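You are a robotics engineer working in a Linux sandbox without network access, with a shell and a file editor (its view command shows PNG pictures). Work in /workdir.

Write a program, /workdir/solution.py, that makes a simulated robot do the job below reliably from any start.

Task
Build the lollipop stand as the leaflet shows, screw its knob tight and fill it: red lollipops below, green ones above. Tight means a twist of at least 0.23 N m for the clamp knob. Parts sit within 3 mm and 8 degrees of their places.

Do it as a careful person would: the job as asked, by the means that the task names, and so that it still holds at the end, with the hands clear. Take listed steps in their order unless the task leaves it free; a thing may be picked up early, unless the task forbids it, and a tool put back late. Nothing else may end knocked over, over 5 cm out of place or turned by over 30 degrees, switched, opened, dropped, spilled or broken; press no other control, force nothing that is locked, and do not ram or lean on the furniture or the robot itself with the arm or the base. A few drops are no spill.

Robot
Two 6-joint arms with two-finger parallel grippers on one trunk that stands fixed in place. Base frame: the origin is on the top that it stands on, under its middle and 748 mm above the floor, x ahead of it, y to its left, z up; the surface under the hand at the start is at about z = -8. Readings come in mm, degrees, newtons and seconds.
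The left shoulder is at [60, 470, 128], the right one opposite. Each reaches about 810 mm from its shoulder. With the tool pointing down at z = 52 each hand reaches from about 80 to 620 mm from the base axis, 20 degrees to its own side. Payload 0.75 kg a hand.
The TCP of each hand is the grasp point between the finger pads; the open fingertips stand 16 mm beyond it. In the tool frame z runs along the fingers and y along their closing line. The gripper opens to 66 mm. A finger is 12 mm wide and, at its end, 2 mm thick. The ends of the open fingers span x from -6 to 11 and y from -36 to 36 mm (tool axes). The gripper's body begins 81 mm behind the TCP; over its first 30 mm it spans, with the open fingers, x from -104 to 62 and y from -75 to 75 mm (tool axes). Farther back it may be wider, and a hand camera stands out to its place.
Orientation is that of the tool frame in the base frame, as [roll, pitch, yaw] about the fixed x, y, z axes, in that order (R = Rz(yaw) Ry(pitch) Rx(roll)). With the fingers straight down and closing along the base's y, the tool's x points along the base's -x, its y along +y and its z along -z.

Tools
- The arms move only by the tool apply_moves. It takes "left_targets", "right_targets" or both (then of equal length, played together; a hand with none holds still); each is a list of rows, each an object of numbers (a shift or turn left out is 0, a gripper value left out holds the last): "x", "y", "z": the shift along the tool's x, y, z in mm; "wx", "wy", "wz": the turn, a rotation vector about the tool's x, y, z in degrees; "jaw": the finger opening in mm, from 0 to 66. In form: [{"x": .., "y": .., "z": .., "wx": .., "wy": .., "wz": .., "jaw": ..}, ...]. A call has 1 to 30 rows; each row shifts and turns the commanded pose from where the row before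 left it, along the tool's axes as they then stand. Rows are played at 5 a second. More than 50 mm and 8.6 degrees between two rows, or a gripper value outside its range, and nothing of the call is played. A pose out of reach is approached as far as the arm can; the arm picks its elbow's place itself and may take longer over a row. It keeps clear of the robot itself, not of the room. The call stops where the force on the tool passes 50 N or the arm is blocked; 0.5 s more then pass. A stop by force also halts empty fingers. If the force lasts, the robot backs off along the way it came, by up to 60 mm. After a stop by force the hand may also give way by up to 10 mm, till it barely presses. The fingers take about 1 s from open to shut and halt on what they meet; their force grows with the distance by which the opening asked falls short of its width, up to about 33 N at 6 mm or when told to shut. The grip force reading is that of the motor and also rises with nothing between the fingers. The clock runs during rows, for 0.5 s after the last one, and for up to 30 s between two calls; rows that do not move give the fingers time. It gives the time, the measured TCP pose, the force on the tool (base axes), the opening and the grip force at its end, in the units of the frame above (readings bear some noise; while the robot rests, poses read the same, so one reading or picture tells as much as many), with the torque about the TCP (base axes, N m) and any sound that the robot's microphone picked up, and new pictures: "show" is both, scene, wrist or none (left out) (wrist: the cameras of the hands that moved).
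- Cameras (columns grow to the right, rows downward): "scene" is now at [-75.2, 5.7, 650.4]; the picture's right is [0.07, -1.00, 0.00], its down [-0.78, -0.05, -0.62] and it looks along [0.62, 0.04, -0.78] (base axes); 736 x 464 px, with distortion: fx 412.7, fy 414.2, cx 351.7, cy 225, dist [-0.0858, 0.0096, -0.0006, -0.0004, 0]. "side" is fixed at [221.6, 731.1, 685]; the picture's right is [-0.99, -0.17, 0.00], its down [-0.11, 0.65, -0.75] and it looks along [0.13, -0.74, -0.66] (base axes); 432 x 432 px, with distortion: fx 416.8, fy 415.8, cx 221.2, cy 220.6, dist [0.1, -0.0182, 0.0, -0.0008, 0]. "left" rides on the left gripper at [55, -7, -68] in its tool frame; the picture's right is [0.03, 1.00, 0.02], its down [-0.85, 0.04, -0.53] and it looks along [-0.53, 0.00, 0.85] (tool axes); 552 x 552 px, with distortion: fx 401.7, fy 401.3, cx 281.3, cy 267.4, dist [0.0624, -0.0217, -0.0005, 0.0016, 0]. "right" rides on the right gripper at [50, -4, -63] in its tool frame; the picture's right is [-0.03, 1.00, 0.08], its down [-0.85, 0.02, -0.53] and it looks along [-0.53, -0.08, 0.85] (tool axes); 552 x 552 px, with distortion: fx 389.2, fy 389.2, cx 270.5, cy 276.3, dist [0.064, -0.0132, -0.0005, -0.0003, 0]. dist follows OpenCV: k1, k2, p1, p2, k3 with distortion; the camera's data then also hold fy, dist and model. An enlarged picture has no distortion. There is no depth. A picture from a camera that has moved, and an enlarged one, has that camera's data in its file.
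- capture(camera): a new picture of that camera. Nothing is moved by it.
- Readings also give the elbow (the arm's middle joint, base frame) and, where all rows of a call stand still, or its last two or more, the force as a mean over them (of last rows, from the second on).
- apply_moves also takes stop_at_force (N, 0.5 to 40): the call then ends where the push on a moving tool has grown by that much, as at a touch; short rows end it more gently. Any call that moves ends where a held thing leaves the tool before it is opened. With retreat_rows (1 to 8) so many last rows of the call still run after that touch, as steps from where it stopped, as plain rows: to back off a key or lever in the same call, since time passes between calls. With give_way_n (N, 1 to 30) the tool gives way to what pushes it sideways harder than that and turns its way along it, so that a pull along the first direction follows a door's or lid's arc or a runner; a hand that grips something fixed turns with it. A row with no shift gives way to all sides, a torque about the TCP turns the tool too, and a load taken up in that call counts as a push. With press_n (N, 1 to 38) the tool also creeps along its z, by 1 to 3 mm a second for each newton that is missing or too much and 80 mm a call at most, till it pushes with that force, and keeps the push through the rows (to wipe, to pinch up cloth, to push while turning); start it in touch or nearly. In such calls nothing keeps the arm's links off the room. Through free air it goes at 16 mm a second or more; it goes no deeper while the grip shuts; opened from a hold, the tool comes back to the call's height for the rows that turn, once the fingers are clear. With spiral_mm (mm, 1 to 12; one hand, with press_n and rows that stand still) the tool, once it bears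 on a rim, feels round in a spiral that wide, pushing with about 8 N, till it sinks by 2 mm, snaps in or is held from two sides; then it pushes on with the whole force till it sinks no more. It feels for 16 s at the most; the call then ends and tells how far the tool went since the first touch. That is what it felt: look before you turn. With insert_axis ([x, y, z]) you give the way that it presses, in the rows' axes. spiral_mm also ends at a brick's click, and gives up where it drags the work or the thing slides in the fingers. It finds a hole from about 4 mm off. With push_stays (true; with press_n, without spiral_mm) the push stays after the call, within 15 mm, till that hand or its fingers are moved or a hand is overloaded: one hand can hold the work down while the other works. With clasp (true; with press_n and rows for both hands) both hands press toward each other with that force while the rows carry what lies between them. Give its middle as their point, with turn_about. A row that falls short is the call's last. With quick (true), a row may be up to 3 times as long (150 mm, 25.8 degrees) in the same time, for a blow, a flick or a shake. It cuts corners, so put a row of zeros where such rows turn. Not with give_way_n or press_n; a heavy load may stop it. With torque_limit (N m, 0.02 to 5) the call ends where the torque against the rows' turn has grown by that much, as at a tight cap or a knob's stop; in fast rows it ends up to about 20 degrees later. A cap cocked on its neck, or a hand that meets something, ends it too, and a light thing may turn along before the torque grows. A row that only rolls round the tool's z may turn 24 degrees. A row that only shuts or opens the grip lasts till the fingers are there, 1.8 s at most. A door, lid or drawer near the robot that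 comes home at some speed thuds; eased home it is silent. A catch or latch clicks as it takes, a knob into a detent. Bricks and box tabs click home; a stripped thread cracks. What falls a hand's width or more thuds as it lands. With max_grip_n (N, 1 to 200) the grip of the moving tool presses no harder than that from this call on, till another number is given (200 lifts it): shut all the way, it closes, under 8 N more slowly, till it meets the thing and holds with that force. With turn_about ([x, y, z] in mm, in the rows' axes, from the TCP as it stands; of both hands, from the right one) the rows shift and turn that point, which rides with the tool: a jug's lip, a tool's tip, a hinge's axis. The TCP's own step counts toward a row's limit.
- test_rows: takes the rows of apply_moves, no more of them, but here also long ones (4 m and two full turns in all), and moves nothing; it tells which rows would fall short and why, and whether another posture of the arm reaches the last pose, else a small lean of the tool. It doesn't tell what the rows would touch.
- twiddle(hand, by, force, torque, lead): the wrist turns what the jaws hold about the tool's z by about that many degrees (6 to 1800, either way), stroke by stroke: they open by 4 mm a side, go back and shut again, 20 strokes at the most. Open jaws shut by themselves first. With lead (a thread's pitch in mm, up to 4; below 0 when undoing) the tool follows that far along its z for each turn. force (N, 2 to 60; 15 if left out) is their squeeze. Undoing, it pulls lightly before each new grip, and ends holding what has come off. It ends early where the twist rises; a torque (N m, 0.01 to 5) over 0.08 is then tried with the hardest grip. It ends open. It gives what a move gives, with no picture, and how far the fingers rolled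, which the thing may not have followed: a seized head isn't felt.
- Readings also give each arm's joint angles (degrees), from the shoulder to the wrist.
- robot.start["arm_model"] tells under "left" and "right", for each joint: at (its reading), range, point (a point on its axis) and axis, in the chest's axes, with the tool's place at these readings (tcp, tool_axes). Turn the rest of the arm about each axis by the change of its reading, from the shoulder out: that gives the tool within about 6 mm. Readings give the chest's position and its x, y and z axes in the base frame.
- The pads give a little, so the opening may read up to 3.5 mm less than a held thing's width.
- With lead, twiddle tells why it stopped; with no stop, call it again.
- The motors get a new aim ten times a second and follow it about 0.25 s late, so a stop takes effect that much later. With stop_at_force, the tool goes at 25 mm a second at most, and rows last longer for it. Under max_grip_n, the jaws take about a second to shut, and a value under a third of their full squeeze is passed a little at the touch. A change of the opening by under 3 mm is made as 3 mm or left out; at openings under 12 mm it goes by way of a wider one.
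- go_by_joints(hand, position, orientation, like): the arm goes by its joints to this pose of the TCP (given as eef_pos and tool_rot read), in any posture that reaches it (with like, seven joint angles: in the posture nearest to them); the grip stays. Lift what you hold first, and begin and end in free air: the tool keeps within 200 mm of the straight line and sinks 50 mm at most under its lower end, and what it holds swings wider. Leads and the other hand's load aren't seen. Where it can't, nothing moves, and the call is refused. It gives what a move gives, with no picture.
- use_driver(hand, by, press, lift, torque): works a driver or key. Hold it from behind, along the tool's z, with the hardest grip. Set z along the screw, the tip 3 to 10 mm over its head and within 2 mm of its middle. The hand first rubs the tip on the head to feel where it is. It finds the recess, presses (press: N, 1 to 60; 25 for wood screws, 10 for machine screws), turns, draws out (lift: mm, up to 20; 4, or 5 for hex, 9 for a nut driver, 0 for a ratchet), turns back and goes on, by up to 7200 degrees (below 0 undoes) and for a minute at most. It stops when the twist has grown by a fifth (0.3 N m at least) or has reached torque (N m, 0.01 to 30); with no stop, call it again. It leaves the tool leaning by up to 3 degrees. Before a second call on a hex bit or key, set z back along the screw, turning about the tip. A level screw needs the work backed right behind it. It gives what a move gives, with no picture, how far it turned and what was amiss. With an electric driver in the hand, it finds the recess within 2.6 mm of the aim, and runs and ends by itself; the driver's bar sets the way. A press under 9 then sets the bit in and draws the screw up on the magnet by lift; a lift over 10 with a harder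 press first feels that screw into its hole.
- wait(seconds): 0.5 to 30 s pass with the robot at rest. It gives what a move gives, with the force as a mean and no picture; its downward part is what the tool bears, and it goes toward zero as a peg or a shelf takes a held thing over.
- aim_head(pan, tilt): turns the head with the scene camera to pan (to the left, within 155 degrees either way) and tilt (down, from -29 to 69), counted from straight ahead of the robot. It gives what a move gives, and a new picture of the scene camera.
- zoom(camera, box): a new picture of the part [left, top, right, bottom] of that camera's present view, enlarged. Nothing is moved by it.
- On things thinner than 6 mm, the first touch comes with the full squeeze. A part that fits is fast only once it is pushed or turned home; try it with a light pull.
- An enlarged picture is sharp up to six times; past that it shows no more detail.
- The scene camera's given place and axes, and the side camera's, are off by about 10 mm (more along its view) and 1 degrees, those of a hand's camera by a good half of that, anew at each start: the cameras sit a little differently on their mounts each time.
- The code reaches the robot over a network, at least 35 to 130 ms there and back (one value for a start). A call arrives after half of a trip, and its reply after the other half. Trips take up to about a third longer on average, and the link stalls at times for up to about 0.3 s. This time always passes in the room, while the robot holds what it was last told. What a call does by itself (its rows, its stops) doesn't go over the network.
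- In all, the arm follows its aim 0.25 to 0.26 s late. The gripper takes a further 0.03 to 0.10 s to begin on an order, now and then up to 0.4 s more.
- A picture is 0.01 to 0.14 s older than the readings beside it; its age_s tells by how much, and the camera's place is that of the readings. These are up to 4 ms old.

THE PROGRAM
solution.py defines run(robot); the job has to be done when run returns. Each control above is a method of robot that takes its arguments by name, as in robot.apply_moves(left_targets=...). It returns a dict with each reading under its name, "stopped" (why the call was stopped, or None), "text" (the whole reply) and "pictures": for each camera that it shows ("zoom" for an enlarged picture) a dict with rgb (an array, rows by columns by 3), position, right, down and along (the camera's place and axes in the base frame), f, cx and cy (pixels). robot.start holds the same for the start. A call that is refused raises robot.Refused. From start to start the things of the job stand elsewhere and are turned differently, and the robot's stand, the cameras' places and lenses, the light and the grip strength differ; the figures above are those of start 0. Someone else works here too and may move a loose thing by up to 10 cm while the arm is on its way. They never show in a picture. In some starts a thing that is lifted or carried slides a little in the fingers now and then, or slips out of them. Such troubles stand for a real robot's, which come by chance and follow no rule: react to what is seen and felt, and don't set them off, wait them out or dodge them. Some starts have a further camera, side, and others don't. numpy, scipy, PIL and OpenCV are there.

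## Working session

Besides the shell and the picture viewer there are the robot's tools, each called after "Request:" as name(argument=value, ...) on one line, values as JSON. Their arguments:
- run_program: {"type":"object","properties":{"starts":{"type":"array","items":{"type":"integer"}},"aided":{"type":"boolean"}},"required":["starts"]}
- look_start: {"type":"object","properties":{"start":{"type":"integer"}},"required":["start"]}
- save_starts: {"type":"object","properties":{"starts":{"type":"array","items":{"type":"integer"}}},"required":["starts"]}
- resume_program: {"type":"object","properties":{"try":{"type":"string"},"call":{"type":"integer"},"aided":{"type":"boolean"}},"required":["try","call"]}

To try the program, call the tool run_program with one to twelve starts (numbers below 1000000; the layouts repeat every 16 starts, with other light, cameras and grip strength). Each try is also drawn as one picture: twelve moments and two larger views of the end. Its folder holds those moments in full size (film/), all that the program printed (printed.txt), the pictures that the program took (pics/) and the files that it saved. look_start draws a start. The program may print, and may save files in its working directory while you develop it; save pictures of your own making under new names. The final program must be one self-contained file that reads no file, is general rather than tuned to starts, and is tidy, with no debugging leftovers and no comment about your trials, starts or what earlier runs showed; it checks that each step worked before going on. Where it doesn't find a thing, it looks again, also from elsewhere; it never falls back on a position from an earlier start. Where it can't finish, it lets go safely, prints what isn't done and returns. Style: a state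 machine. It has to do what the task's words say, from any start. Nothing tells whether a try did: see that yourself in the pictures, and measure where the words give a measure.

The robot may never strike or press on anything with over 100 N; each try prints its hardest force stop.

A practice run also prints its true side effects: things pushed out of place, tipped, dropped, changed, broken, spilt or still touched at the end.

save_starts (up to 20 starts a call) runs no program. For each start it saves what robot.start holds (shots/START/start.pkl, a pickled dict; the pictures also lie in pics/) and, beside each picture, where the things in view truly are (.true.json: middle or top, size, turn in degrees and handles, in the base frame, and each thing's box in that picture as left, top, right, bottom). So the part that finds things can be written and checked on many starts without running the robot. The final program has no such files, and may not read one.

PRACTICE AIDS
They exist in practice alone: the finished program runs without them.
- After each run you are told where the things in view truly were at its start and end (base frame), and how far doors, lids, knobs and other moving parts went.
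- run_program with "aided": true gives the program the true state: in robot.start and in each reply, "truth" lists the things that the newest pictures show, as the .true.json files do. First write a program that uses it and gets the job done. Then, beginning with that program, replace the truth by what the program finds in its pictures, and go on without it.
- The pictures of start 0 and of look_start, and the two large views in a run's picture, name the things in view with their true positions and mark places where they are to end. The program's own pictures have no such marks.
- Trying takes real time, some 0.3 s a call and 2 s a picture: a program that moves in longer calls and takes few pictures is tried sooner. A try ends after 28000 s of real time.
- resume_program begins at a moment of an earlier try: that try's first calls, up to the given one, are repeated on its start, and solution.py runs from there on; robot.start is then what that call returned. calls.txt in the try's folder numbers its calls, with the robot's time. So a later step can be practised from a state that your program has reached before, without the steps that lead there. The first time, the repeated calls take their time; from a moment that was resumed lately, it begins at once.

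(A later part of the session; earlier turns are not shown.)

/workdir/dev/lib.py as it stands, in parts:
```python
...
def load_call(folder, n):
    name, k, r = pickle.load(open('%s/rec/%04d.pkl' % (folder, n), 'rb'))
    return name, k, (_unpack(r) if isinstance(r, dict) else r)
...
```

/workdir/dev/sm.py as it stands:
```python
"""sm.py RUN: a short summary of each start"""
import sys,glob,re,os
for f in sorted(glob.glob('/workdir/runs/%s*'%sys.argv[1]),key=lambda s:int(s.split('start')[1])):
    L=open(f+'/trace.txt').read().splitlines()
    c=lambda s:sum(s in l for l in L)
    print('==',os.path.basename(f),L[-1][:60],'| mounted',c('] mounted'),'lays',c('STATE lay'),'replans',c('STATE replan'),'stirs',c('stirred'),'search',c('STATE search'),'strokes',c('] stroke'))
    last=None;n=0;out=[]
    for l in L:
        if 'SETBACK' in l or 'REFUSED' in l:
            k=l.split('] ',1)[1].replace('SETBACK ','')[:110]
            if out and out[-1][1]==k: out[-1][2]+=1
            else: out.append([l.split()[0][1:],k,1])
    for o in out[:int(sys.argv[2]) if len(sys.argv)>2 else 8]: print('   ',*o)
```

Request:
run_program(starts=[115,13,15,131,136,137,119,139], aided=true)

```text
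start 115: the program ran to its end; ended at 2034 s after 1308 calls; force stops 0; side effects: none; picture: runs/034_start115/film.png
truly, at the start (base frame, mm): large tier middle [135.0, 247.0, 8.0], turned -16.0 degrees; small tier middle [233.0, -121.0, 8.0], turned -7.0 degrees; spacer sleeve middle [93.0, -101.0, 14.0], turned 22.0 degrees; red lollipop middle [399.0, 327.0, 2.0], turned 35.0 degrees; green lollipop middle [47.0, 32.0, 2.0], turned 9.0 degrees; green lollipop middle [352.0, 171.0, 8.0], turned 69.0 degrees; red lollipop middle [331.0, 22.0, 2.0], turned -68.0 degrees; green lollipop middle [247.0, -304.0, 2.0], turned -153.0 degrees; red lollipop middle [427.0, 80.0, 2.0], turned -95.0 degrees; green lollipop middle [366.0, -311.0, 2.0], turned -112.0 degrees; red lollipop middle [192.0, -386.0, 2.0], turned -7.0 degrees; clamp knob middle [397.0, -91.0, 8.0], turned -134.0 degrees; lollipop holder middle [361.0, 257.0, 12.0], turned -69.0 degrees; lollipop holder middle [335.0, -171.0, 12.0], turned -86.0 degrees; lollipop stand foot middle [237.0, 30.0, 67.0], turned -42.0 degrees; leaflet middle [594.0, 57.0, 120.0], turned -86.0 degrees
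truly, at the end (base frame, mm): large tier middle [230.0, 29.0, 45.0], turned -45.0 degrees; small tier middle [231.0, 29.0, 112.0], turned 132.0 degrees; spacer sleeve middle [231.0, 29.0, 78.0], turned 156.0 degrees; red lollipop middle [232.0, 90.0, 77.0], turned 91.0 degrees; green lollipop middle [203.0, 6.0, 143.0], turned -78.0 degrees; green lollipop middle [255.0, 2.0, 143.0], turned 81.0 degrees; red lollipop middle [231.0, -35.0, 77.0], turned 130.0 degrees; green lollipop middle [207.0, 56.0, 143.0], turned 79.0 degrees; red lollipop middle [167.0, 30.0, 77.0], turned 137.0 degrees; green lollipop middle [258.0, 52.0, 143.0], turned -93.0 degrees; red lollipop middle [294.0, 27.0, 77.0], turned -60.0 degrees; clamp knob middle [230.0, 29.0, 138.0], turned 11.0 degrees; lollipop holder middle [361.0, 257.0, 12.0], turned -69.0 degrees
The knob is tight with a twist of 0.37 N m.
The stand is built, tight and filled.

start 13: the program ran to its end; ended at 1733 s after 1127 calls; force stops 0; side effects: none; picture: runs/034_start13/film.png
truly, at the start (base frame, mm): large tier middle [174.0, 199.0, 7.0], turned 28.0 degrees; small tier middle [107.0, -181.0, 7.0], turned 22.0 degrees; spacer sleeve middle [469.0, -391.0, 14.0], turned -139.0 degrees; red lollipop middle [369.0, 349.0, 2.0], turned -136.0 degrees; green lollipop middle [241.0, 361.0, 2.0], turned 140.0 degrees; green lollipop middle [557.0, 225.0, 2.0], turned 55.0 degrees; red lollipop middle [272.0, 165.0, 2.0], turned 110.0 degrees; green lollipop middle [507.0, -370.0, 2.0], turned 33.0 degrees; red lollipop middle [332.0, 51.0, 2.0], turned 117.0 degrees; green lollipop middle [506.0, -181.0, 2.0], turned -40.0 degrees; red lollipop middle [418.0, -512.0, 2.0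], turned -110.0 degrees; clamp knob middle [331.0, -303.0, 7.0], turned 126.0 degrees; lollipop holder middle [426.0, 187.0, 11.0], turned -87.0 degrees; lollipop stand foot middle [318.0, -24.0, 66.0], turned -138.0 degrees; lollipop holder middle [409.0, -214.0, 11.0], turned -87.0 degrees; leaflet middle [676.0, -73.0, 137.0], turned -92.0 degrees
truly, at the end (base frame, mm): large tier middle [305.0, -21.0, 45.0], turned 29.0 degrees; small tier middle [305.0, -22.0, 110.0], turned 27.0 degrees; spacer sleeve middle [306.0, -21.0, 78.0], turned -124.0 degrees; red lollipop middle [246.0, -4.0, 76.0], turned -1.0 degrees; green lollipop middle [288.0, 11.0, 142.0], turned -59.0 degrees; green lollipop middle [273.0, -36.0, 142.0], turned -137.0 degrees; red lollipop middle [324.0, 37.0, 76.0], turned -4.0 degrees; green lollipop middle [321.0, -51.0, 142.0], turned -90.0 degrees; red lollipop middle [365.0, -37.0, 76.0], turned -96.0 degrees; green lollipop middle [336.0, -8.0, 142.0], turned -157.0 degrees; red lollipop middle [290.0, -80.0, 76.0], turned -110.0 degrees; clamp knob middle [305.0, -22.0, 137.0], turned -131.0 degrees; lollipop holder middle [409.0, -214.0, 11.0], turned -87.0 degrees
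The knob is tight with a twist of 0.40 N m.
The stand is built, tight and filled.

start 15: the program ran to its end; ended at 1730 s after 1176 calls; force stops 0; side effects: none; picture: runs/034_start15/film.png
truly, at the start (base frame, mm): large tier middle [200.0, 268.0, 5.0], turned 4.0 degrees; small tier middle [161.0, -309.0, 5.0], turned 132.0 degrees; spacer sleeve middle [336.0, -159.0, 11.0], turned 108.0 degrees; red lollipop middle [363.0, 407.0, -1.0], turned -32.0 degrees; green lollipop middle [272.0, 424.0, -1.0], turned -100.0 degrees; green lollipop middle [480.0, 32.0, 3.0], turned -99.0 degrees; red lollipop middle [145.0, 111.0, -1.0], turned -161.0 degrees; green lollipop middle [464.0, -189.0, -1.0], turned 43.0 degrees; red lollipop middle [497.0, -97.0, -1.0], turned 139.0 degrees; green lollipop middle [164.0, -204.0, -1.0], turned -71.0 degrees; red lollipop middle [462.0, 151.0, -1.0], turned -47.0 degrees; clamp knob middle [226.0, -61.0, 5.0], turned 134.0 degrees; lollipop holder middle [404.0, 298.0, 12.0], turned -76.0 degrees; lollipop stand foot middle [287.0, 93.0, 66.0], turned -132.0 degrees; lollipop holder middle [390.0, -100.0, 9.0], turned -85.0 degrees; leaflet middle [646.0, 156.0, 126.0], turned -79.0 degrees
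truly, at the end (base frame, mm): large tier middle [287.0, 93.0, 43.0], turned -131.0 degrees; small tier middle [288.0, 93.0, 111.0], turned 137.0 degrees; spacer sleeve middle [288.0, 92.0, 77.0], turned -40.0 degrees; red lollipop middle [291.0, 27.0, 76.0], turned 55.0 degrees; green lollipop middle [263.0, 116.0, 144.0], turned -155.0 degrees; green lollipop middle [312.0, 119.0, 144.0], turned -19.0 degrees; red lollipop middle [283.0, 155.0, 76.0], turned 64.0 degrees; green lollipop middle [315.0, 67.0, 144.0], turned 97.0 degrees; red lollipop middle [350.0, 98.0, 76.0], turned -107.0 degrees; green lollipop middle [263.0, 68.0, 144.0], turned -25.0 degrees; red lollipop middle [225.0, 88.0, 76.0], turned 78.0 degrees; clamp knob middle [287.0, 92.0, 138.0], turned -36.0 degrees; lollipop holder middle [404.0, 298.0, 12.0], turned -76.0 degrees
The knob is tight with a twist of 0.39 N m.
The stand is built, tight and filled.

start 131: the program ran to its end; ended at 1774 s after 1206 calls; force stops 0; side effects: none; picture: runs/034_start131/film.png
truly, at the start (base frame, mm): large tier middle [135.0, 247.0, 8.0], turned -16.0 degrees; small tier middle [233.0, -121.0, 8.0], turned -7.0 degrees; spacer sleeve middle [93.0, -101.0, 14.0], turned 22.0 degrees; red lollipop middle [443.0, 385.0, 6.0], turned 45.0 degrees; green lollipop middle [112.0, 65.0, 2.0], turned 149.0 degrees; green lollipop middle [344.0, 170.0, 2.0], turned 59.0 degrees; red lollipop middle [324.0, 24.0, 2.0], turned -51.0 degrees; green lollipop middle [277.0, -298.0, 2.0], turned 178.0 degrees; red lollipop middle [388.0, -17.0, 2.0], turned 44.0 degrees; green lollipop middle [379.0, -296.0, 2.0], turned -133.0 degrees; red lollipop middle [179.0, -388.0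, 2.0], turned 7.0 degrees; clamp knob middle [397.0, -91.0, 8.0], turned -134.0 degrees; lollipop holder middle [361.0, 257.0, 12.0], turned -69.0 degrees; lollipop stand foot middle [237.0, 30.0, 67.0], turned -42.0 degrees; lollipop holder middle [335.0, -171.0, 12.0], turned -86.0 degrees; leaflet middle [594.0, 57.0, 120.0], turned -86.0 degrees
truly, at the end (base frame, mm): large tier middle [234.0, 28.0, 45.0], turned -41.0 degrees; small tier middle [235.0, 28.0, 112.0], turned 45.0 degrees; spacer sleeve middle [234.0, 28.0, 78.0], turned 165.0 degrees; red lollipop middle [230.0, 90.0, 77.0], turned 168.0 degrees; green lollipop middle [261.0, 52.0, 143.0], turned 80.0 degrees; green lollipop middle [210.0, 3.0, 143.0], turned 134.0 degrees; red lollipop middle [172.0, 23.0, 77.0], turned 80.0 degrees; green lollipop middle [209.0, 52.0, 143.0], turned -26.0 degrees; red lollipop middle [296.0, 34.0, 77.0], turned 102.0 degrees; green lollipop middle [261.0, 3.0, 143.0], turned 9.0 degrees; red lollipop middle [239.0, -35.0, 77.0], turned -171.0 degrees; clamp knob middle [234.0, 28.0, 138.0], turned -53.0 degrees; lollipop holder middle [361.0, 257.0, 12.0], turned -69.0 degrees
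The knob is tight with a twist of 0.38 N m.
The stand is built, tight and filled.

start 136: the program ran to its end; ended at 1821 s after 1172 calls; force stops 0; side effects: none; picture: runs/034_start136/film.png
truly, at the start (base frame, mm): large tier middle [230.0, 195.0, 8.0], turned 75.0 degrees; small tier middle [276.0, 57.0, 8.0], turned -2.0 degrees; spacer sleeve middle [148.0, -304.0, 15.0], turned 170.0 degrees; red lollipop middle [375.0, 70.0, 2.0], turned -63.0 degrees; green lollipop middle [560.0, 21.0, 2.0], turned 9.0 degrees; green lollipop middle [528.0, 61.0, 2.0], turned 42.0 degrees; red lollipop middle [510.0, -103.0, 2.0], turned -56.0 degrees; green lollipop middle [490.0, -18.0, 2.0], turned -96.0 degrees; red lollipop middle [365.0, -521.0, 2.0], turned 75.0 degrees; green lollipop middle [222.0, -307.0, 2.0], turned 82.0 degrees; red lollipop middle [296.0, -427.0, 2.0], turned -178.0 degrees; clamp knob middle [208.0, -170.0, 8.0], turned 62.0 degrees; lollipop stand foot middle [342.0, -99.0, 69.0], turned -81.0 degrees; lollipop holder middle [428.0, -298.0, 12.0], turned -89.0 degrees; lollipop holder middle [447.0, 106.0, 12.0], turned -88.0 degrees; leaflet middle [678.0, -46.0, 137.0], turned -90.0 degrees
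truly, at the end (base frame, mm): large tier middle [342.0, -98.0, 46.0], turned 97.0 degrees; small tier middle [343.0, -98.0, 114.0], turned -83.0 degrees; spacer sleeve middle [342.0, -98.0, 80.0], turned 179.0 degrees; red lollipop middle [381.0, -48.0, 79.0], turned -151.0 degrees; green lollipop middle [307.0, -104.0, 147.0], turned -178.0 degrees; green lollipop middle [337.0, -62.0, 147.0], turned -95.0 degrees; red lollipop middle [303.0, -148.0, 79.0], turned -158.0 degrees; green lollipop middle [348.0, -134.0, 147.0], turned 12.0 degrees; red lollipop middle [294.0, -58.0, 79.0], turned -149.0 degrees; green lollipop middle [379.0, -92.0, 147.0], turned -48.0 degrees; red lollipop middle [391.0, -137.0, 79.0], turned 1.0 degrees; clamp knob middle [343.0, -98.0, 141.0], turned -87.0 degrees; lollipop holder middle [428.0, -298.0, 12.0], turned -89.0 degrees
The knob is tight with a twist of 0.40 N m.
The stand is built, tight and filled.

start 137: the program ran to its end; ended at 1886 s after 1277 calls; force stops 0; side effects: none; picture: runs/034_start137/film.png
truly, at the start (base frame, mm): large tier middle [193.0, 282.0, 12.0], turned 145.0 degrees; small tier middle [471.0, 49.0, 12.0], turned -97.0 degrees; spacer sleeve middle [502.0, -81.0, 18.0], turned -151.0 degrees; red lollipop middle [268.0, 378.0, 6.0], turned -123.0 degrees; green lollipop middle [620.0, 230.0, 6.0], turned 112.0 degrees; green lollipop middle [61.0, 196.0, 6.0], turned -127.0 degrees; red lollipop middle [518.0, -172.0, 6.0], turned 2.0 degrees; green lollipop middle [362.0, -31.0, 12.0], turned -105.0 degrees; red lollipop middle [272.0, -77.0, 6.0], turned -107.0 degrees; green lollipop middle [325.0, -162.0, 6.0], turned -120.0 degrees; red lollipop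 middle [184.0, -397.0, 6.0], turned -40.0 degrees; clamp knob middle [226.0, -139.0, 12.0], turned -81.0 degrees; lollipop holder middle [450.0, 209.0, 16.0], turned -115.0 degrees; lollipop stand foot middle [313.0, 33.0, 71.0], turned -91.0 degrees; lollipop holder middle [396.0, -223.0, 19.0], turned -80.0 degrees; leaflet middle [667.0, -77.0, 133.0], turned -90.0 degrees
truly, at the end (base frame, mm): large tier middle [313.0, 34.0, 50.0], turned 176.0 degrees; small tier middle [313.0, 34.0, 116.0], turned 178.0 degrees; spacer sleeve middle [313.0, 34.0, 83.0], turned -106.0 degrees; red lollipop middle [360.0, 74.0, 82.0], turned 45.0 degrees; green lollipop middle [277.0, 36.0, 148.0], turned -165.0 degrees; green lollipop middle [348.0, 32.0, 148.0], turned -165.0 degrees; red lollipop middle [271.0, 82.0, 82.0], turned -71.0 degrees; green lollipop middle [312.0, -1.0, 148.0], turned -119.0 degrees; red lollipop middle [265.0, -7.0, 82.0], turned -139.0 degrees; green lollipop middle [313.0, 69.0, 148.0], turned -154.0 degrees; red lollipop middle [355.0, -13.0, 82.0], turned -45.0 degrees; clamp knob middle [313.0, 33.0, 143.0], turned -100.0 degrees; lollipop holder middle [396.0, -223.0, 19.0], turned -80.0 degrees
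The knob is tight with a twist of 0.39 N m.
Setback in pick: the fingers did not close on the red
The stand is built, tight and filled.

start 119: the program ran to its end; ended at 1992 s after 1310 calls; force stops 0; side effects: ls red broken; picture: runs/034_start119/film.png
truly, at the start (base frame, mm): large tier middle [157.0, 258.0, 9.0], turned 68.0 degrees; small tier middle [284.0, -103.0, 9.0], turned -99.0 degrees; spacer sleeve middle [307.0, -244.0, 16.0], turned 158.0 degrees; red lollipop middle [404.0, 244.0, 22.0], turned -49.0 degrees; green lollipop middle [359.0, 86.0, 3.0], turned 37.0 degrees; green lollipop middle [369.0, 479.0, 3.0], turned -77.0 degrees; red lollipop middle [464.0, 319.0, 3.0], turned -117.0 degrees; green lollipop middle [86.0, -43.0, 3.0], turned 24.0 degrees; red lollipop middle [371.0, 66.0, 9.0], turned -73.0 degrees; green lollipop middle [392.0, -253.0, 3.0], turned 154.0 degrees; red lollipop middle [263.0, -352.0, 3.0], turned -124.0 degrees; clamp knob middle [193.0, -109.0, 9.0], turned 174.0 degrees; lollipop stand foot middle [277.0, 44.0, 74.0], turned -124.0 degrees; lollipop holder middle [415.0, -163.0, 18.0], turned -70.0 degrees; lollipop holder middle [374.0, 254.0, 14.0], turned -85.0 degrees; leaflet middle [634.0, 155.0, 133.0], turned -81.0 degrees
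truly, at the end (base frame, mm): large tier middle [278.0, 45.0, 50.0], turned 56.0 degrees; small tier middle [278.0, 45.0, 123.0], turned -125.0 degrees; spacer sleeve middle [278.0, 46.0, 87.0], turned 19.0 degrees; red lollipop middle [267.0, 112.0, 85.0], turned -169.0 degrees; green lollipop middle [300.0, 77.0, 157.0], turned 73.0 degrees; green lollipop middle [246.0, 69.0, 157.0], turned 79.0 degrees; red lollipop middle [211.0, 35.0, 84.0], turned -74.0 degrees; green lollipop middle [308.0, 21.0, 157.0], turned 55.0 degrees; red lollipop middle [345.0, 57.0, 85.0], turned 94.0 degrees; green lollipop middle [256.0, 13.0, 157.0], turned 56.0 degrees; red lollipop middle [292.0, -21.0, 85.0], turned 31.0 degrees; clamp knob middle [278.0, 45.0, 151.0], turned -47.0 degrees; lollipop holder middle [374.0, 254.0, 14.0], turned -85.0 degrees
The knob is tight with a twist of 0.40 N m.
The stand is built, tight and filled.

start 139: the program ran to its end; ended at 1840 s after 1221 calls; force stops 0; side effects: none; picture: runs/034_start139/film.png
truly, at the start (base frame, mm): large tier middle [225.0, 312.0, 6.0], turned 157.0 degrees; small tier middle [287.0, -226.0, 6.0], turned 81.0 degrees; spacer sleeve middle [110.0, -146.0, 13.0], turned -164.0 degrees; red lollipop middle [228.0, 86.0, 1.0], turned 161.0 degrees; green lollipop middle [390.0, 134.0, 1.0], turned -121.0 degrees; green lollipop middle [440.0, 52.0, 1.0], turned 145.0 degrees; red lollipop middle [497.0, 40.0, 1.0], turned 65.0 degrees; green lollipop middle [540.0, -52.0, 1.0], turned 135.0 degrees; red lollipop middle [538.0, -279.0, 1.0], turned 168.0 degrees; green lollipop middle [451.0, -288.0, 5.0], turned 146.0 degrees; red lollipop middle [224.0, -341.0,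 1.0], turned -146.0 degrees; clamp knob middle [330.0, -305.0, 6.0], turned -108.0 degrees; lollipop holder middle [432.0, 191.0, 10.0], turned -75.0 degrees; lollipop stand foot middle [314.0, -18.0, 65.0], turned -55.0 degrees; lollipop holder middle [427.0, -184.0, 10.0], turned -92.0 degrees; leaflet middle [677.0, 51.0, 119.0], turned -81.0 degrees
truly, at the end (base frame, mm): large tier middle [313.0, -19.0, 43.0], turned 123.0 degrees; small tier middle [313.0, -20.0, 108.0], turned 31.0 degrees; spacer sleeve middle [313.0, -19.0, 76.0], turned -133.0 degrees; red lollipop middle [371.0, -33.0, 75.0], turned 54.0 degrees; green lollipop middle [343.0, -2.0, 140.0], turned 171.0 degrees; green lollipop middle [331.0, -51.0, 140.0], turned -51.0 degrees; red lollipop middle [325.0, 41.0, 75.0], turned -170.0 degrees; green lollipop middle [295.0, 10.0, 140.0], turned -28.0 degrees; red lollipop middle [254.0, -7.0, 75.0], turned -81.0 degrees; green lollipop middle [283.0, -39.0, 140.0], turned 121.0 degrees; red lollipop middle [300.0, -78.0, 75.0], turned 24.0 degrees; clamp knob middle [313.0, -19.0, 134.0], turned 94.0 degrees
The knob is tight with a twist of 0.38 N m.
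The stand is built, tight and filled.
```

```bash
cd /workdir/dev; python3 sm.py 034; grep "grip \|SETBACK\|plan \|stirred\|seated\|mounted\|STATE lay\|STATE replan" ../runs/034_start119/trace.txt | sed 's/array//g; s/  */ /g' | cut -c1-250 | head -70
```

```text
== 034_start13 [1127 t1733 c99] STATE finish | mounted 12 lays 1 replans 0 stirs 0 search 0 strokes 7
== 034_start15 [1176 t1730 c107] STATE finish | mounted 12 lays 2 replans 0 stirs 0 search 0 strokes 7
== 034_start115 [1308 t2034 c126] STATE finish | mounted 12 lays 4 replans 0 stirs 0 search 0 strokes 7
== 034_start119 [1310 t1992 c126] STATE finish | mounted 12 lays 5 replans 1 stirs 0 search 0 strokes 7
== 034_start131 [1206 t1774 c121] STATE finish | mounted 12 lays 2 replans 0 stirs 0 search 0 strokes 7
== 034_start136 [1172 t1820 c115] STATE finish | mounted 12 lays 3 replans 2 stirs 0 search 0 strokes 6
== 034_start137 [1277 t1886 c116] STATE finish | mounted 12 lays 5 replans 0 stirs 3 search 0 strokes 6
    815 the fingers did not close on the red 1
== 034_start139 [1221 t1840 c110] STATE finish | mounted 12 lays 1 replans 0 stirs 2 search 0 strokes 7
[148 t165 c24] plan red takes 10 direct inf tried 2.00 ('left', (0.26), ([399., 77., 4.]), ([-0.05, 0.02, -1. ])) ('left', 0.25, ([127., 84., 9.]), ([-0.13, -0.12, -0.98])) axis [-0.98 -0.21 0.01] width 25.08 way [ 0. 0. 50.]
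[159 t189 c24] grip 25.60 25.08 2.90
[160 t191 c24] STATE lay
[184 t229 c32] plan green takes 101 direct inf tried 1.50 ('left', (0.38), ([333., 109., 8.]), ([-0.16, -0.53, -0.84])) ('left', (0.27), ([ 147., -179., 9.]), ([-0.25, -0.47, -0.84])) axis [ 0.57 -0.73 -0.37] width 26.04 way [ 0. 0. 50.]
[192 t249 c32] grip 26.40 26.04 3.60
[193 t252 c32] STATE lay
[218 t289 c37] plan green takes 3 direct inf tried 1.25 ('left', (0.0), ([ 70., -17., 7.]), ([-0.43, 0.24, -0.87])) ('left', (0.18), ([114., 2., 9.]), ([-0.35, 0.23, -0.91])) axis [0.77 0.58 0.26] width 25.90 way [ 0. 0. 50.]
[228 t310 c37] grip 25.40 25.90 4.30
[229 t313 c37] STATE lay
[245 t336 c39] plan large tier takes 2 direct 0.01 tried 0 ('left', (0.01), ([150., 257., -6.]), ([-0.21, -0.53, -0.82])) ('left', (0.0), ([273., 46., 36.]), ([-0.32, -0.47, -0.82])) axis [-0.57 -0. -0.82] width 32.26 way [ 0. 0. 50.]
[253 t353 c39] grip 30.90 32.26 33.30
[285 t403 c40] seated [-0.05 -0.6 -1.13] [-0. 0. 1.]
[289 t407 c41] mounted large tier [-0. -0.75 -1.17] [-0.01 0. 1. ]
[299 t420 c42] plan sleeve takes 3 direct 0.02 tried 0 ('right', (0.0), ([ 307., -243., -6.]), ([-0.26, 0. , -0.97])) ('right', (0.02), ([272., 45., 64.]), ([ 0.19, 0.17, -0.97])) axis [ 0.26 0. -0.97] width 28.84 way [ 0. 0. 50.]
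[306 t430 c42] grip 27.60 28.84 32.80
[336 t479 c44] seated [ 0.5 0.94 -0.09] [ 0.01 -0.01 1. ]
[344 t493 c45] mounted sleeve [0.31 1.24 0.76] [0. 0. 1.]
[356 t516 c46] plan small tier takes 4 direct 0.10 tried 0 ('right', (0.05), ([ 281., -102., -5.]), ([ 0.21, 0.15, -0.97])) ('right', (0.05), ([272., 45., 108.]), ([ 0.25, 0.05, -0.97])) axis [ 0.26 0. -0.97] width 32.26 way [ 0. 0. 50.]
[367 t537 c47] grip 31.90 32.26 33.20
[401 t593 c49] seated [0.42 0.35 0.31] [ 0.01 -0.02 1. ]
[409 t603 c50] mounted small tier [0.93 0.66 0.46] [-0. -0.01 1. ]
[422 t626 c52] plan knob takes 11 direct inf tried 6.50 ('left', (0.0), ([ 190., -109., -6.]), ([ 0.19, -0.18, -0.97])) ('left', (0.01), ([246., 231., -4.]), ([ 0.22, -0.14, -0.97])) axis [ 0.26 0. -0.97] width 31.62 way [ 0. 0. 50.]
[439 t659 c52] grip 31.10 31.62 32.60
[440 t661 c52] STATE lay
[457 t688 c53] plan knob takes 1 direct 0.17 tried 0 ('left', (0.0), ([243., 233., -6.]), ([ 0., -0., -1.])) ('left', (0.17), ([273., 46., 136.]), ([ 0., 0., -1.])) axis [-0. 0. -1.] width 31.62 way [ 0. 0. 50.]
[464 t698 c53] grip 31.50 31.62 32.60
[493 t743 c56] seated [0.11 0.8 7.48] [-0. 0.01 1. ]
[502 t760 c57] mounted knob [ 0.01 -0.08 8.39] [-0. 0.01 1. ]
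[516 t790 c58] grip 13.30 13.25 33.40
[824 t1178 c65] plan red takes 1 direct 0.00 tried 0 ('right', (0.0), ([ 289., -372., 7.]), ([-0.49, 0.4 , -0.78])) ('right', (0.0), ([287., -20., 115.]), ([ 0.04, 0.68, -0.73])) axis [-0.68 -0. -0.73] width 25.64 way [ 0. 0. 50.]
[831 t1193 c65] grip 23.30 25.64 3.20
[858 t1231 c68] seated [0.52 0.72 1.46] [-0. 0. 1.]
[862 t1236 c69] mounted red [0.94 0.9 1.75] [0.01 0.01 1. ]
[876 t1260 c72] plan red takes 1 direct 0.15 tried 0 ('left', (0.15), ([419., 266., 8.]), ([-0.25, -0.56, -0.79])) ('left', (0.0), ([259., 113., 115.]), ([-0.06, -0.99, -0.16])) axis [-0.94 -0.31 -0.16] width 25.13 way [ 0. 0. 50.]
[888 t1285 c72] grip 24.40 25.13 4.00
[916 t1336 c75] seated [-0.09 -0.3 0.28] [-0.01 0.01 1. ]
[920 t1340 c76] mounted red [1.46 1.43 1.11] [ 0.02 -0.02 1. ]
[933 t1363 c79] plan red takes 7 direct 0.23 tried 0 ('left', (0.21), ([125., 85., 6.]), ([ 0.13, 0.11, -0.98])) ('left', (0.02), ([339., 60., 115.]), ([-0.74, -0.66, -0.16])) axis [-0.8 -0.58 -0.16] width 25.90 way [ 0. 0. 50.]
[941 t1380 c79] grip 24.10 25.90 3.80
[954 t1403 c81] STATE replan
[985 t1450 c85] seated [0.89 1.06 0.53] [-0.02 -0.02 1. ]
[992 t1460 c87] mounted red [1.13 0.67 1.25] [-0. -0.02 1. ]
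[1005 t1480 c90] plan red takes 9 direct 1.59 tried 2.00 ('left', (0.0), ([482., 306., 7.]), ([ 0.25, 0.03, -0.97])) ('left', (0.0), ([145., 137., 9.]), ([ 0.14, 0.22, -0.97])) axis [0.81 0.58 0.06] width 25.90 way [ 0. 0. 50.]
[1016 t1506 c90] grip 25.90 25.90 3.00
[1017 t1509 c90] STATE lay
[1037 t1541 c93] plan red takes 3 direct 0.00 tried 0 ('left', (0.0), ([146., 137., 8.]), ([-0.33, -0.54, -0.78])) ('left', (0.0), ([207., 33., 115.]), ([ 0.55, -0.56, -0.62])) axis [-0.53 -0.58 -0.62] width 25.90 way [ 0. 0. 50.]
[1050 t1569 c93] grip 23.70 25.90 6.30
[1090 t1635 c97] seated [-0.14 0.74 0. ] [0. 0.01 1. ]
[1097 t1643 c99] mounted red [-0.93 1.03 -0.27] [0.01 0.03 1. ]
[1111 t1665 c100] plan green takes 1 direct 0.00 tried 0 ('right', (0.0), ([ 379., -279., 8.]), ([ 0.26, 0.55, -0.79])) ('right', (0.0), ([252., 15., 187.]), ([-0.56, 0.38, -0.73])) axis [-0.68 -0. -0.73] width 25.64 way [ 0. 0. 50.]
[1119 t1685 c100] grip 23.40 25.64 3.20
[1143 t1722 c103] seated [-0.04 -0.29 1.44] [-0.01 -0.01 1. ]
[1147 t1726 c104] mounted green [-0.02 -0.51 1.64] [-0.02 -0. 1. ]
[1160 t1745 c106] plan green takes 1 direct 0.15 tried 0 ('left', (0.15), ([389., 494., 5.]), ([-0.6 , -0.22, -0.77])) ('left', (0.0), ([242., 67., 187.]), ([-0.61, -0.3 , -0.73])) axis [-0.68 0. -0.73] width 25.64 way [ 0. 0. 50.]
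[1170 t1764 c106] grip 24.20 25.64 4.60
[1198 t1805 c109] seated [-0.03 -0.11 0.84] [-0. -0.01 1. ]
[1202 t1810 c110] mounted green [ 0.52 -0.39 0.77] [-0.03 0.06 1. ]
[1215 t1831 c112] plan green takes 3 direct 0.15 tried 0 ('left', (0.15), ([ 146., -182., 6.]), ([ 0.18, -0.6 , -0.78])) ('left', (0.0), ([294., 78., 187.]), ([-0.64, -0.32, -0.7 ])) axis [ 0.64 -0.31 -0.7 ] width 25.13 way [ 0. 0. 50.]
[1229 t1861 c113] grip 25.40 25.13 11.00
[1252 t1896 c116] seated [-0.05 0.33 0.44] [-0. 0. 1.]
[1256 t1901 c117] mounted green [0.48 0.3 0.64] [-0. 0.02 1. ]
[1270 t1924 c121] plan green takes 8 direct 0.28 tried 0 ('right', (0.25), ([118., 6., 6.]), ([ 0.01, -0.01, -1. ])) ('right', (0.03), ([304., 25., 187.]), ([-0.82, 0.55, -0.16])) axis [ 0.94 0.31 -0.16] width 25.13 way [ 0. 0. 50.]
[1281 t1950 c121] grip 25.90 25.13 3.00
[1300 t1977 c124] seated [0.52 0.28 0.73] [-0.01 -0.01 1. ]
[1304 t1982 c125] mounted green [ 0.61 -0.86 1.44] [-0.03 -0.02 1. ]
```

View /workdir/runs/034_start119/film.png

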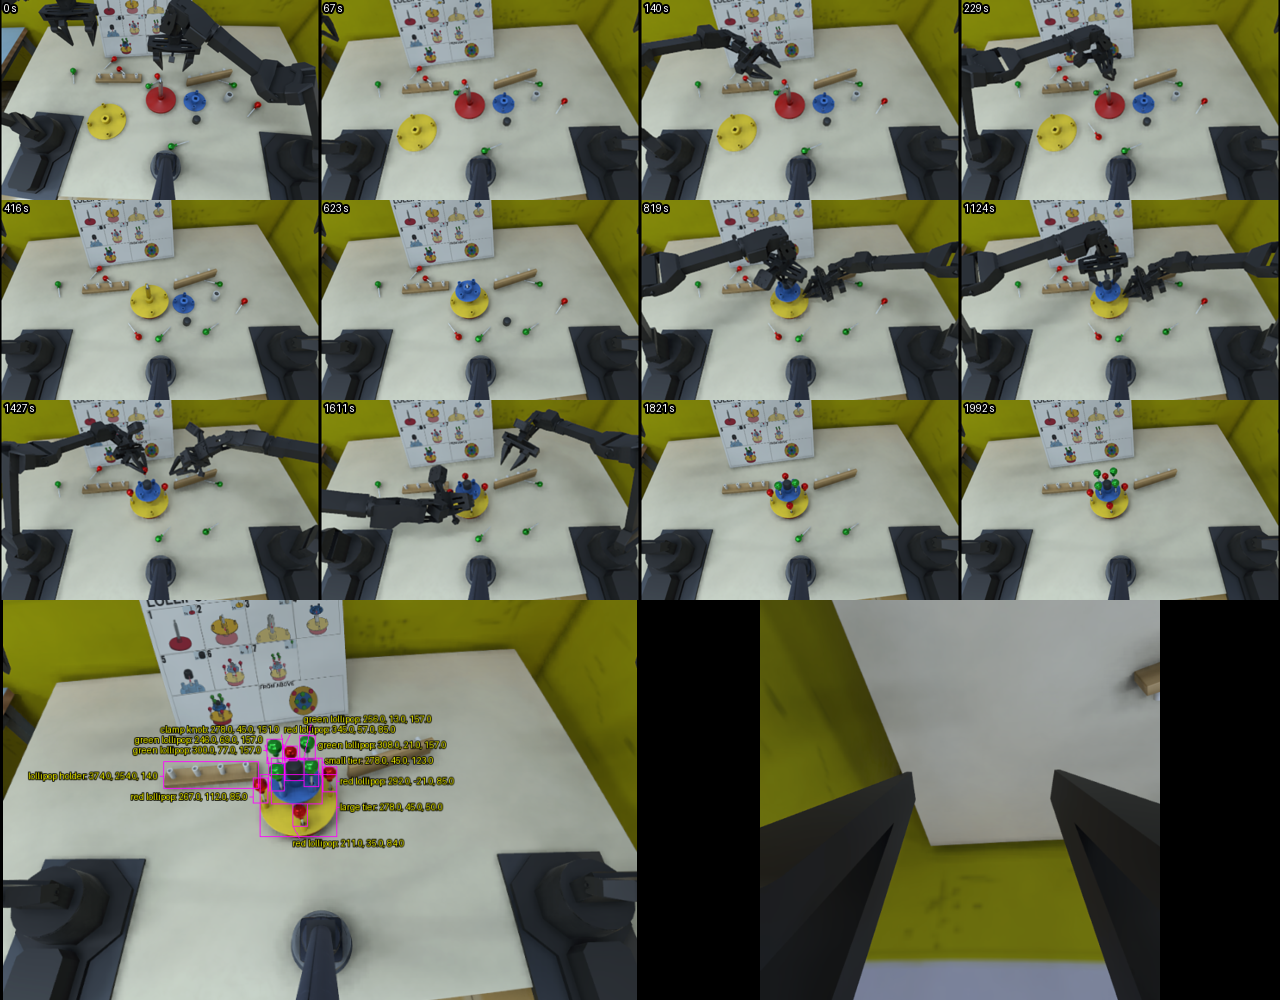

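```bash
cd /workdir/dev; ls ../runs/034_start119/dbg | awk -F_ '$1>=824 && $1<=1150' | tr '\n' ' '; cat > t46.py <<'EOF'
import sys
from lib import *
f,side,lo,hi=sys.argv[1:5]
for n in range(int(lo),int(hi)+1):
    nm,k,r=load_call('/workdir/runs/'+f,n)
    if isinstance(r,dict) and 'left_grip_width' in r and side+'_targets' in k: print(n,len(k[side+'_targets']),'jaw' in k[side+'_targets'][0] and round(k[side+'_targets'][0]['jaw'],1),r['t'],r[side+'_eef_pos'],r[side+'_grip_width'],r[side+'_finger_force'],r[side+'_force'],r['stopped'] or '',r.get('sound') or '')
EOF
python3 t46.py 034_start119 left 1006 1100
```

```text
0824_inspect.jpg 0828_pregrasp.jpg 0840_measured.jpg 0858_measured.jpg 0862_measured.jpg 0876_inspect.jpg 0883_pregrasp.jpg 0898_measured.jpg 0916_measured.jpg 0920_measured.jpg 0933_inspect.jpg 0938_pregrasp.jpg 0954_measured.jpg 0967_measured.jpg 0985_measured.jpg 0992_measured.jpg 1005_inspect.jpg 1011_pregrasp.jpg 1037_inspect.jpg 1041_pregrasp.jpg 1064_measured.jpg 1090_measured.jpg 1097_measured.jpg 1111_inspect.jpg 1116_pregrasp.jpg 1128_measured.jpg 1143_measured.jpg 1147_measured.jpg 1006 1 43.9 1483.2 [487.8, 288.3, 103.9] 43.9 0.1 [-10.3, 4.9, -1.0]  
1008 9 False 1485.7 [438.5, 307.5, 308.6] 43.9 0.0 [8.4, -4.1, 5.3]  
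1009 30 False 1492.3 [477.2, 294.9, 157.1] 43.9 0.1 [1.5, 0.3, 4.1]  
1010 19 False 1496.7 [472.3, 291.0, 72.4] 43.9 0.1 [1.0, -1.8, 3.4]  
1012 9 False 1499.2 [483.8, 290.5, 27.7] 43.9 0.1 [-7.7, 3.1, 2.2]  
1013 7 False 1501.2 [487.7, 289.0, 20.3] 43.9 0.1 [-4.3, 1.5, 2.1]  
1014 4 False 1502.6 [485.5, 289.5, 27.4] 43.9 0.1 [8.3, -4.4, -3.6]  
1015 6 False 1504.4 [487.2, 289.0, 19.9] 43.9 0.1 [-3.7, 2.7, 2.8]  
1016 1 0.0 1506.4 [487.4, 290.1, 18.4] 25.9 3.0 [-4.3, 2.5, 2.6]  
1017 9 False 1508.8 [487.2, 291.9, 68.5] 24.8 4.4 [3.0, -0.5, -4.7]  
1019 17 False 1512.9 [144.4, 108.3, 299.7] 24.7 3.4 [1.1, -7.2, 1.0]  
1020 10 False 1515.5 [143.5, 119.4, 57.0] 24.7 2.9 [0.0, -2.1, 2.9]  
1021 7 False 1517.5 [143.2, 120.5, 24.7] 24.7 3.1 [-0.6, -2.4, 3.9]  
1022 7 False 1519.5 [143.0, 120.5, 15.3] 24.7 3.1 [0.6, -2.4, 3.4]  
1023 1 43.9 1520.5 [143.2, 120.2, 15.1] 43.7 0.1 [-0.5, -3.1, 2.9]  
1024 7 False 1522.5 [138.3, 115.0, 43.5] 43.7 0.1 [-0.1, 1.0, -6.2]  
1026 9 False 1525.0 [140.5, 89.7, 247.2] 43.7 0.1 [0.0, -1.1, -4.5]  
1027 22 False 1529.9 [323.7, 474.0, 359.8] 43.7 0.1 [0.4, 0.3, -5.7]  
1033 18 False 1535.1 [216.0, 163.1, 131.0] 43.7 0.1 [1.0, -0.7, 4.2]  
1036 27 False 1541.3 [51.1, 224.8, 167.5] 43.7 0.1 [-2.8, -4.8, 2.3]  
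1038 1 43.9 1544.3 [51.1, 224.8, 167.5] 43.7 0.1 [-2.5, -4.5, 3.4]  
1040 29 False 1550.8 [162.2, 175.1, 44.1] 43.7 0.0 [-3.9, 5.4, 1.4]  
1042 8 False 1553.2 [147.6, 149.6, 13.6] 43.7 0.1 [-3.1, 6.2, 2.8]  
1043 8 False 1555.4 [144.4, 143.8, 2.9] 43.7 0.2 [-2.8, 5.4, 2.9]  
1044 5 False 1557.0 [147.6, 148.2, 10.7] 43.7 0.0 [1.0, -2.7, -5.0]  
1045 7 False 1559.0 [143.8, 142.2, 5.1] 43.7 0.1 [-2.7, 5.0, 4.3]  
1046 4 False 1560.3 [148.5, 145.8, 13.3] 43.7 0.0 [3.4, -7.7, -4.6]  
1047 7 False 1562.3 [146.2, 142.1, 6.4] 43.7 0.1 [-0.4, 3.4, 3.5]  
1048 5 False 1563.9 [147.7, 147.1, 11.8] 43.7 0.1 [3.1, -7.8, -4.8]  
1049 6 False 1565.7 [144.7, 144.4, 3.9] 43.7 0.0 [-2.7, 5.0, 3.0]  
1050 1 0.0 1568.7 [144.4, 143.2, 4.3] 23.7 6.3 [-1.3, 3.1, 1.8]  
1051 11 False 1571.5 [145.3, 140.9, 54.8] 23.1 5.2 [0.2, -0.2, -5.8]  
1053 19 False 1576.0 [178.5, 18.7, 370.8] 23.1 4.7 [1.6, -0.8, -2.8]  
1054 9 False 1578.6 [179.2, 19.0, 166.7] 23.1 5.5 [0.9, -0.8, 3.0]  
1065 6 False 1600.0 [182.1, 19.9, 161.5] 23.1 5.3 [0.3, 6.9, 0.0]  
1066 7 False 1602.0 [180.9, 19.1, 152.1] 23.1 4.8 [-1.6, -1.7, 4.1]  
1067 5 False 1603.6 [180.7, 20.1, 158.9] 23.1 4.7 [1.6, -1.0, -6.0]  
1068 8 False 1605.8 [180.3, 20.2, 151.6] 23.1 5.3 [0.2, -0.7, 4.1]  
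1069 4 False 1607.2 [181.7, 19.4, 158.8] 23.1 5.5 [1.2, -0.2, -6.2]  
1070 6 False 1609.0 [182.5, 19.5, 150.8] 23.1 4.6 [-0.7, -1.1, 3.5]  
1071 5 False 1610.5 [180.2, 20.4, 159.0] 23.1 4.9 [1.2, 0.2, -5.9]  
1072 8 False 1612.8 [181.0, 20.4, 151.3] 23.1 4.9 [-0.6, -2.8, 4.8]  
1075 5 False 1615.0 [180.3, 19.9, 161.1] 23.1 5.0 [1.2, -0.2, -5.6]  
1076 8 False 1617.2 [181.6, 19.7, 151.6] 23.1 5.4 [-0.4, -1.5, 3.6]  
1079 5 False 1619.4 [181.1, 20.4, 161.4] 23.1 4.4 [0.4, 0.0, -7.0]  
1080 7 False 1621.3 [181.8, 19.9, 151.9] 23.1 5.2 [-0.5, -2.2, 3.9]  
1083 9 False 1624.4 [180.8, 19.9, 138.4] 23.1 4.6 [-1.2, -0.3, 2.2]  
1084 9 False 1626.8 [180.5, 20.7, 129.4] 23.1 4.9 [-0.8, -1.6, 3.7]  
1085 7 False 1628.8 [179.7, 21.2, 121.8] 23.1 4.6 [-0.1, -1.8, 3.3]  
1091 1 43.9 1637.1 [179.3, 22.3, 119.5] 44.1 0.1 [0.4, 2.9, 1.1]  
1092 7 False 1639.1 [164.8, 37.9, 141.0] 44.1 0.1 [1.5, -8.4, -2.1]  
```

```bash
cd /workdir/dev; D=../runs/034_start119/dbg; python3 - <<'EOF'
import cv2,numpy as np
D='/workdir/runs/034_start119/dbg/'
rows=[]
for names in (['0828_pregrasp','0840_measured','0862_measured'],['0883_pregrasp','0898_measured','0920_measured'],['0938_pregrasp','0967_measured','0992_measured'],['1041_pregrasp','1064_measured','1097_measured']):
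    r=[]
    for n in names:
        im=cv2.imread(D+n+'.jpg'); k=im.shape[1]//520
        r+= [im[:,:520]] if k==1 else [im[:,:520],im[:,-520:]]
    rows.append(np.hstack([cv2.resize(i,(340,340),interpolation=cv2.INTER_AREA) for i in r]))
cv2.imwrite('m.png',np.vstack(rows))
EOF
```

```text
(no output)
```

View /workdir/dev/m.png

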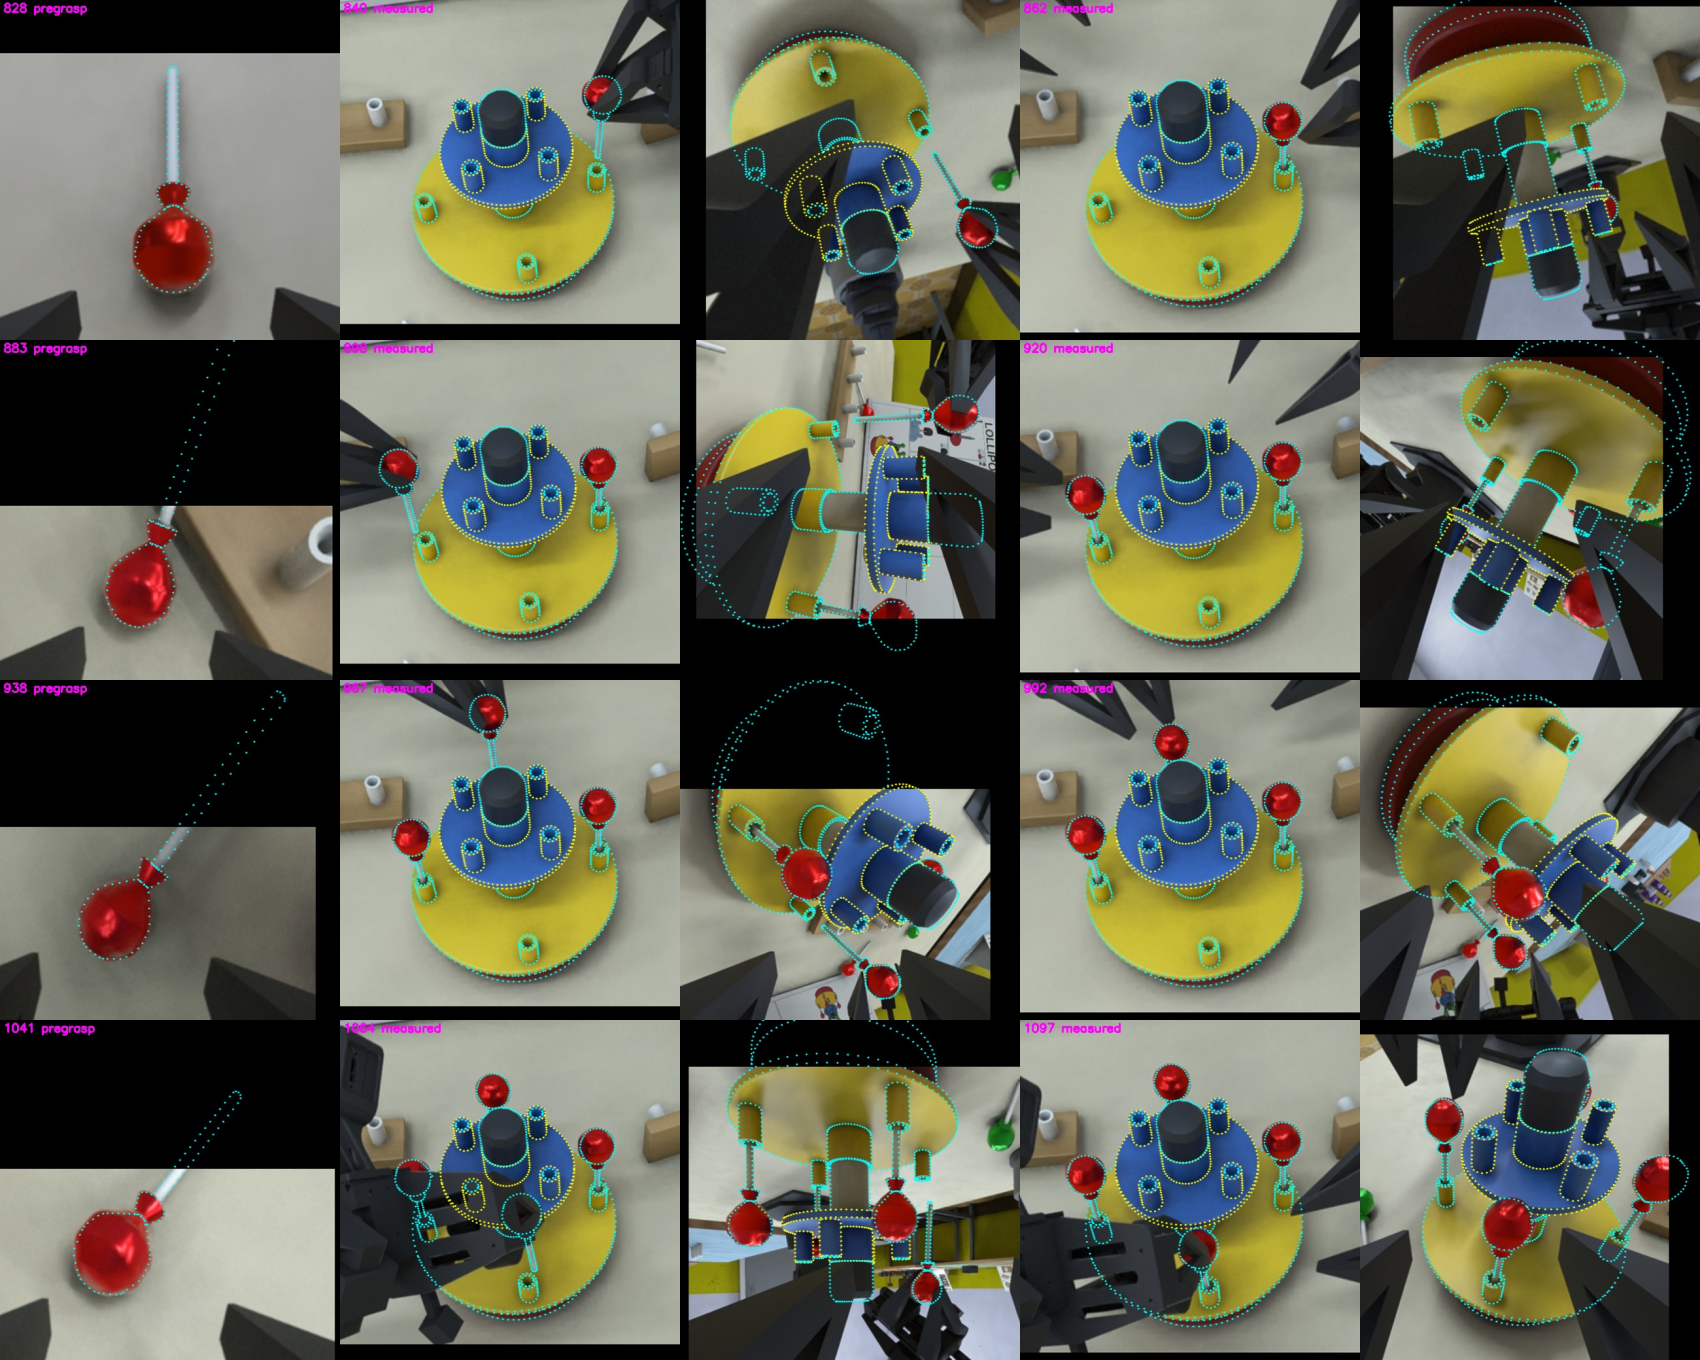

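```bash
cd /workdir/dev; grep -n "^10\(49\|50\|51\)\b" ../runs/034_start119/calls.txt | cut -c1-150; cat > ../solution.py <<'EOF'
def run(robot):
    print(robot.start["left_grip_width"], robot.start["left_finger_force"])
EOF
```

```text
1049:1049 1565.7 s apply_moves
1050:1050 1568.7 s apply_moves
1051:1051 1571.5 s apply_moves
```

Request:
resume_program(try="034_start119", call=1049, aided=true)

```text
start 119: the program ran to its end; ended at 1566 s after 0 calls; force stops 0; side effects: none; picture: runs/035_start119/film.png
truly, at the start (base frame, mm): large tier middle [157.0, 258.0, 9.0], turned 68.0 degrees; small tier middle [284.0, -103.0, 9.0], turned -99.0 degrees; spacer sleeve middle [307.0, -244.0, 16.0], turned 158.0 degrees; red lollipop middle [404.0, 244.0, 22.0], turned -49.0 degrees; green lollipop middle [359.0, 86.0, 3.0], turned 37.0 degrees; green lollipop middle [369.0, 479.0, 3.0], turned -77.0 degrees; red lollipop middle [464.0, 319.0, 3.0], turned -117.0 degrees; green lollipop middle [86.0, -43.0, 3.0], turned 24.0 degrees; red lollipop middle [371.0, 66.0, 9.0], turned -73.0 degrees; green lollipop middle [392.0, -253.0, 3.0], turned 154.0 degrees; red lollipop middle [263.0, -352.0, 3.0], turned -124.0 degrees; clamp knob middle [193.0, -109.0, 9.0], turned 174.0 degrees; lollipop stand foot middle [277.0, 44.0, 74.0], turned -124.0 degrees; lollipop holder middle [415.0, -163.0, 18.0], turned -70.0 degrees; lollipop holder middle [374.0, 254.0, 14.0], turned -85.0 degrees; leaflet middle [634.0, 155.0, 133.0], turned -81.0 degrees
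truly, at the end (base frame, mm): large tier middle [278.0, 45.0, 50.0], turned 56.0 degrees; small tier middle [278.0, 45.0, 123.0], turned -125.0 degrees; spacer sleeve middle [278.0, 46.0, 87.0], turned 19.0 degrees; red lollipop middle [267.0, 112.0, 85.0], turned -169.0 degrees; green lollipop middle [164.0, -206.0, 3.0], turned 27.0 degrees; green lollipop middle [369.0, 479.0, 3.0], turned -77.0 degrees; red lollipop middle [123.0, 126.0, 3.0], turned -61.0 degrees; green lollipop middle [143.0, -13.0, 3.0], turned 48.0 degrees; red lollipop middle [345.0, 57.0, 85.0], turned 94.0 degrees; green lollipop middle [392.0, -253.0, 3.0], turned 154.0 degrees; red lollipop middle [292.0, -21.0, 85.0], turned 31.0 degrees; clamp knob middle [278.0, 45.0, 151.0], turned -47.0 degrees; lollipop stand foot middle [278.0, 45.0, 74.0], turned -126.0 degrees; lollipop holder middle [374.0, 254.0, 14.0], turned -85.0 degrees; lollipop holder middle [415.0, -163.0, 18.0], turned -70.0 degrees
43.7 0.1
```

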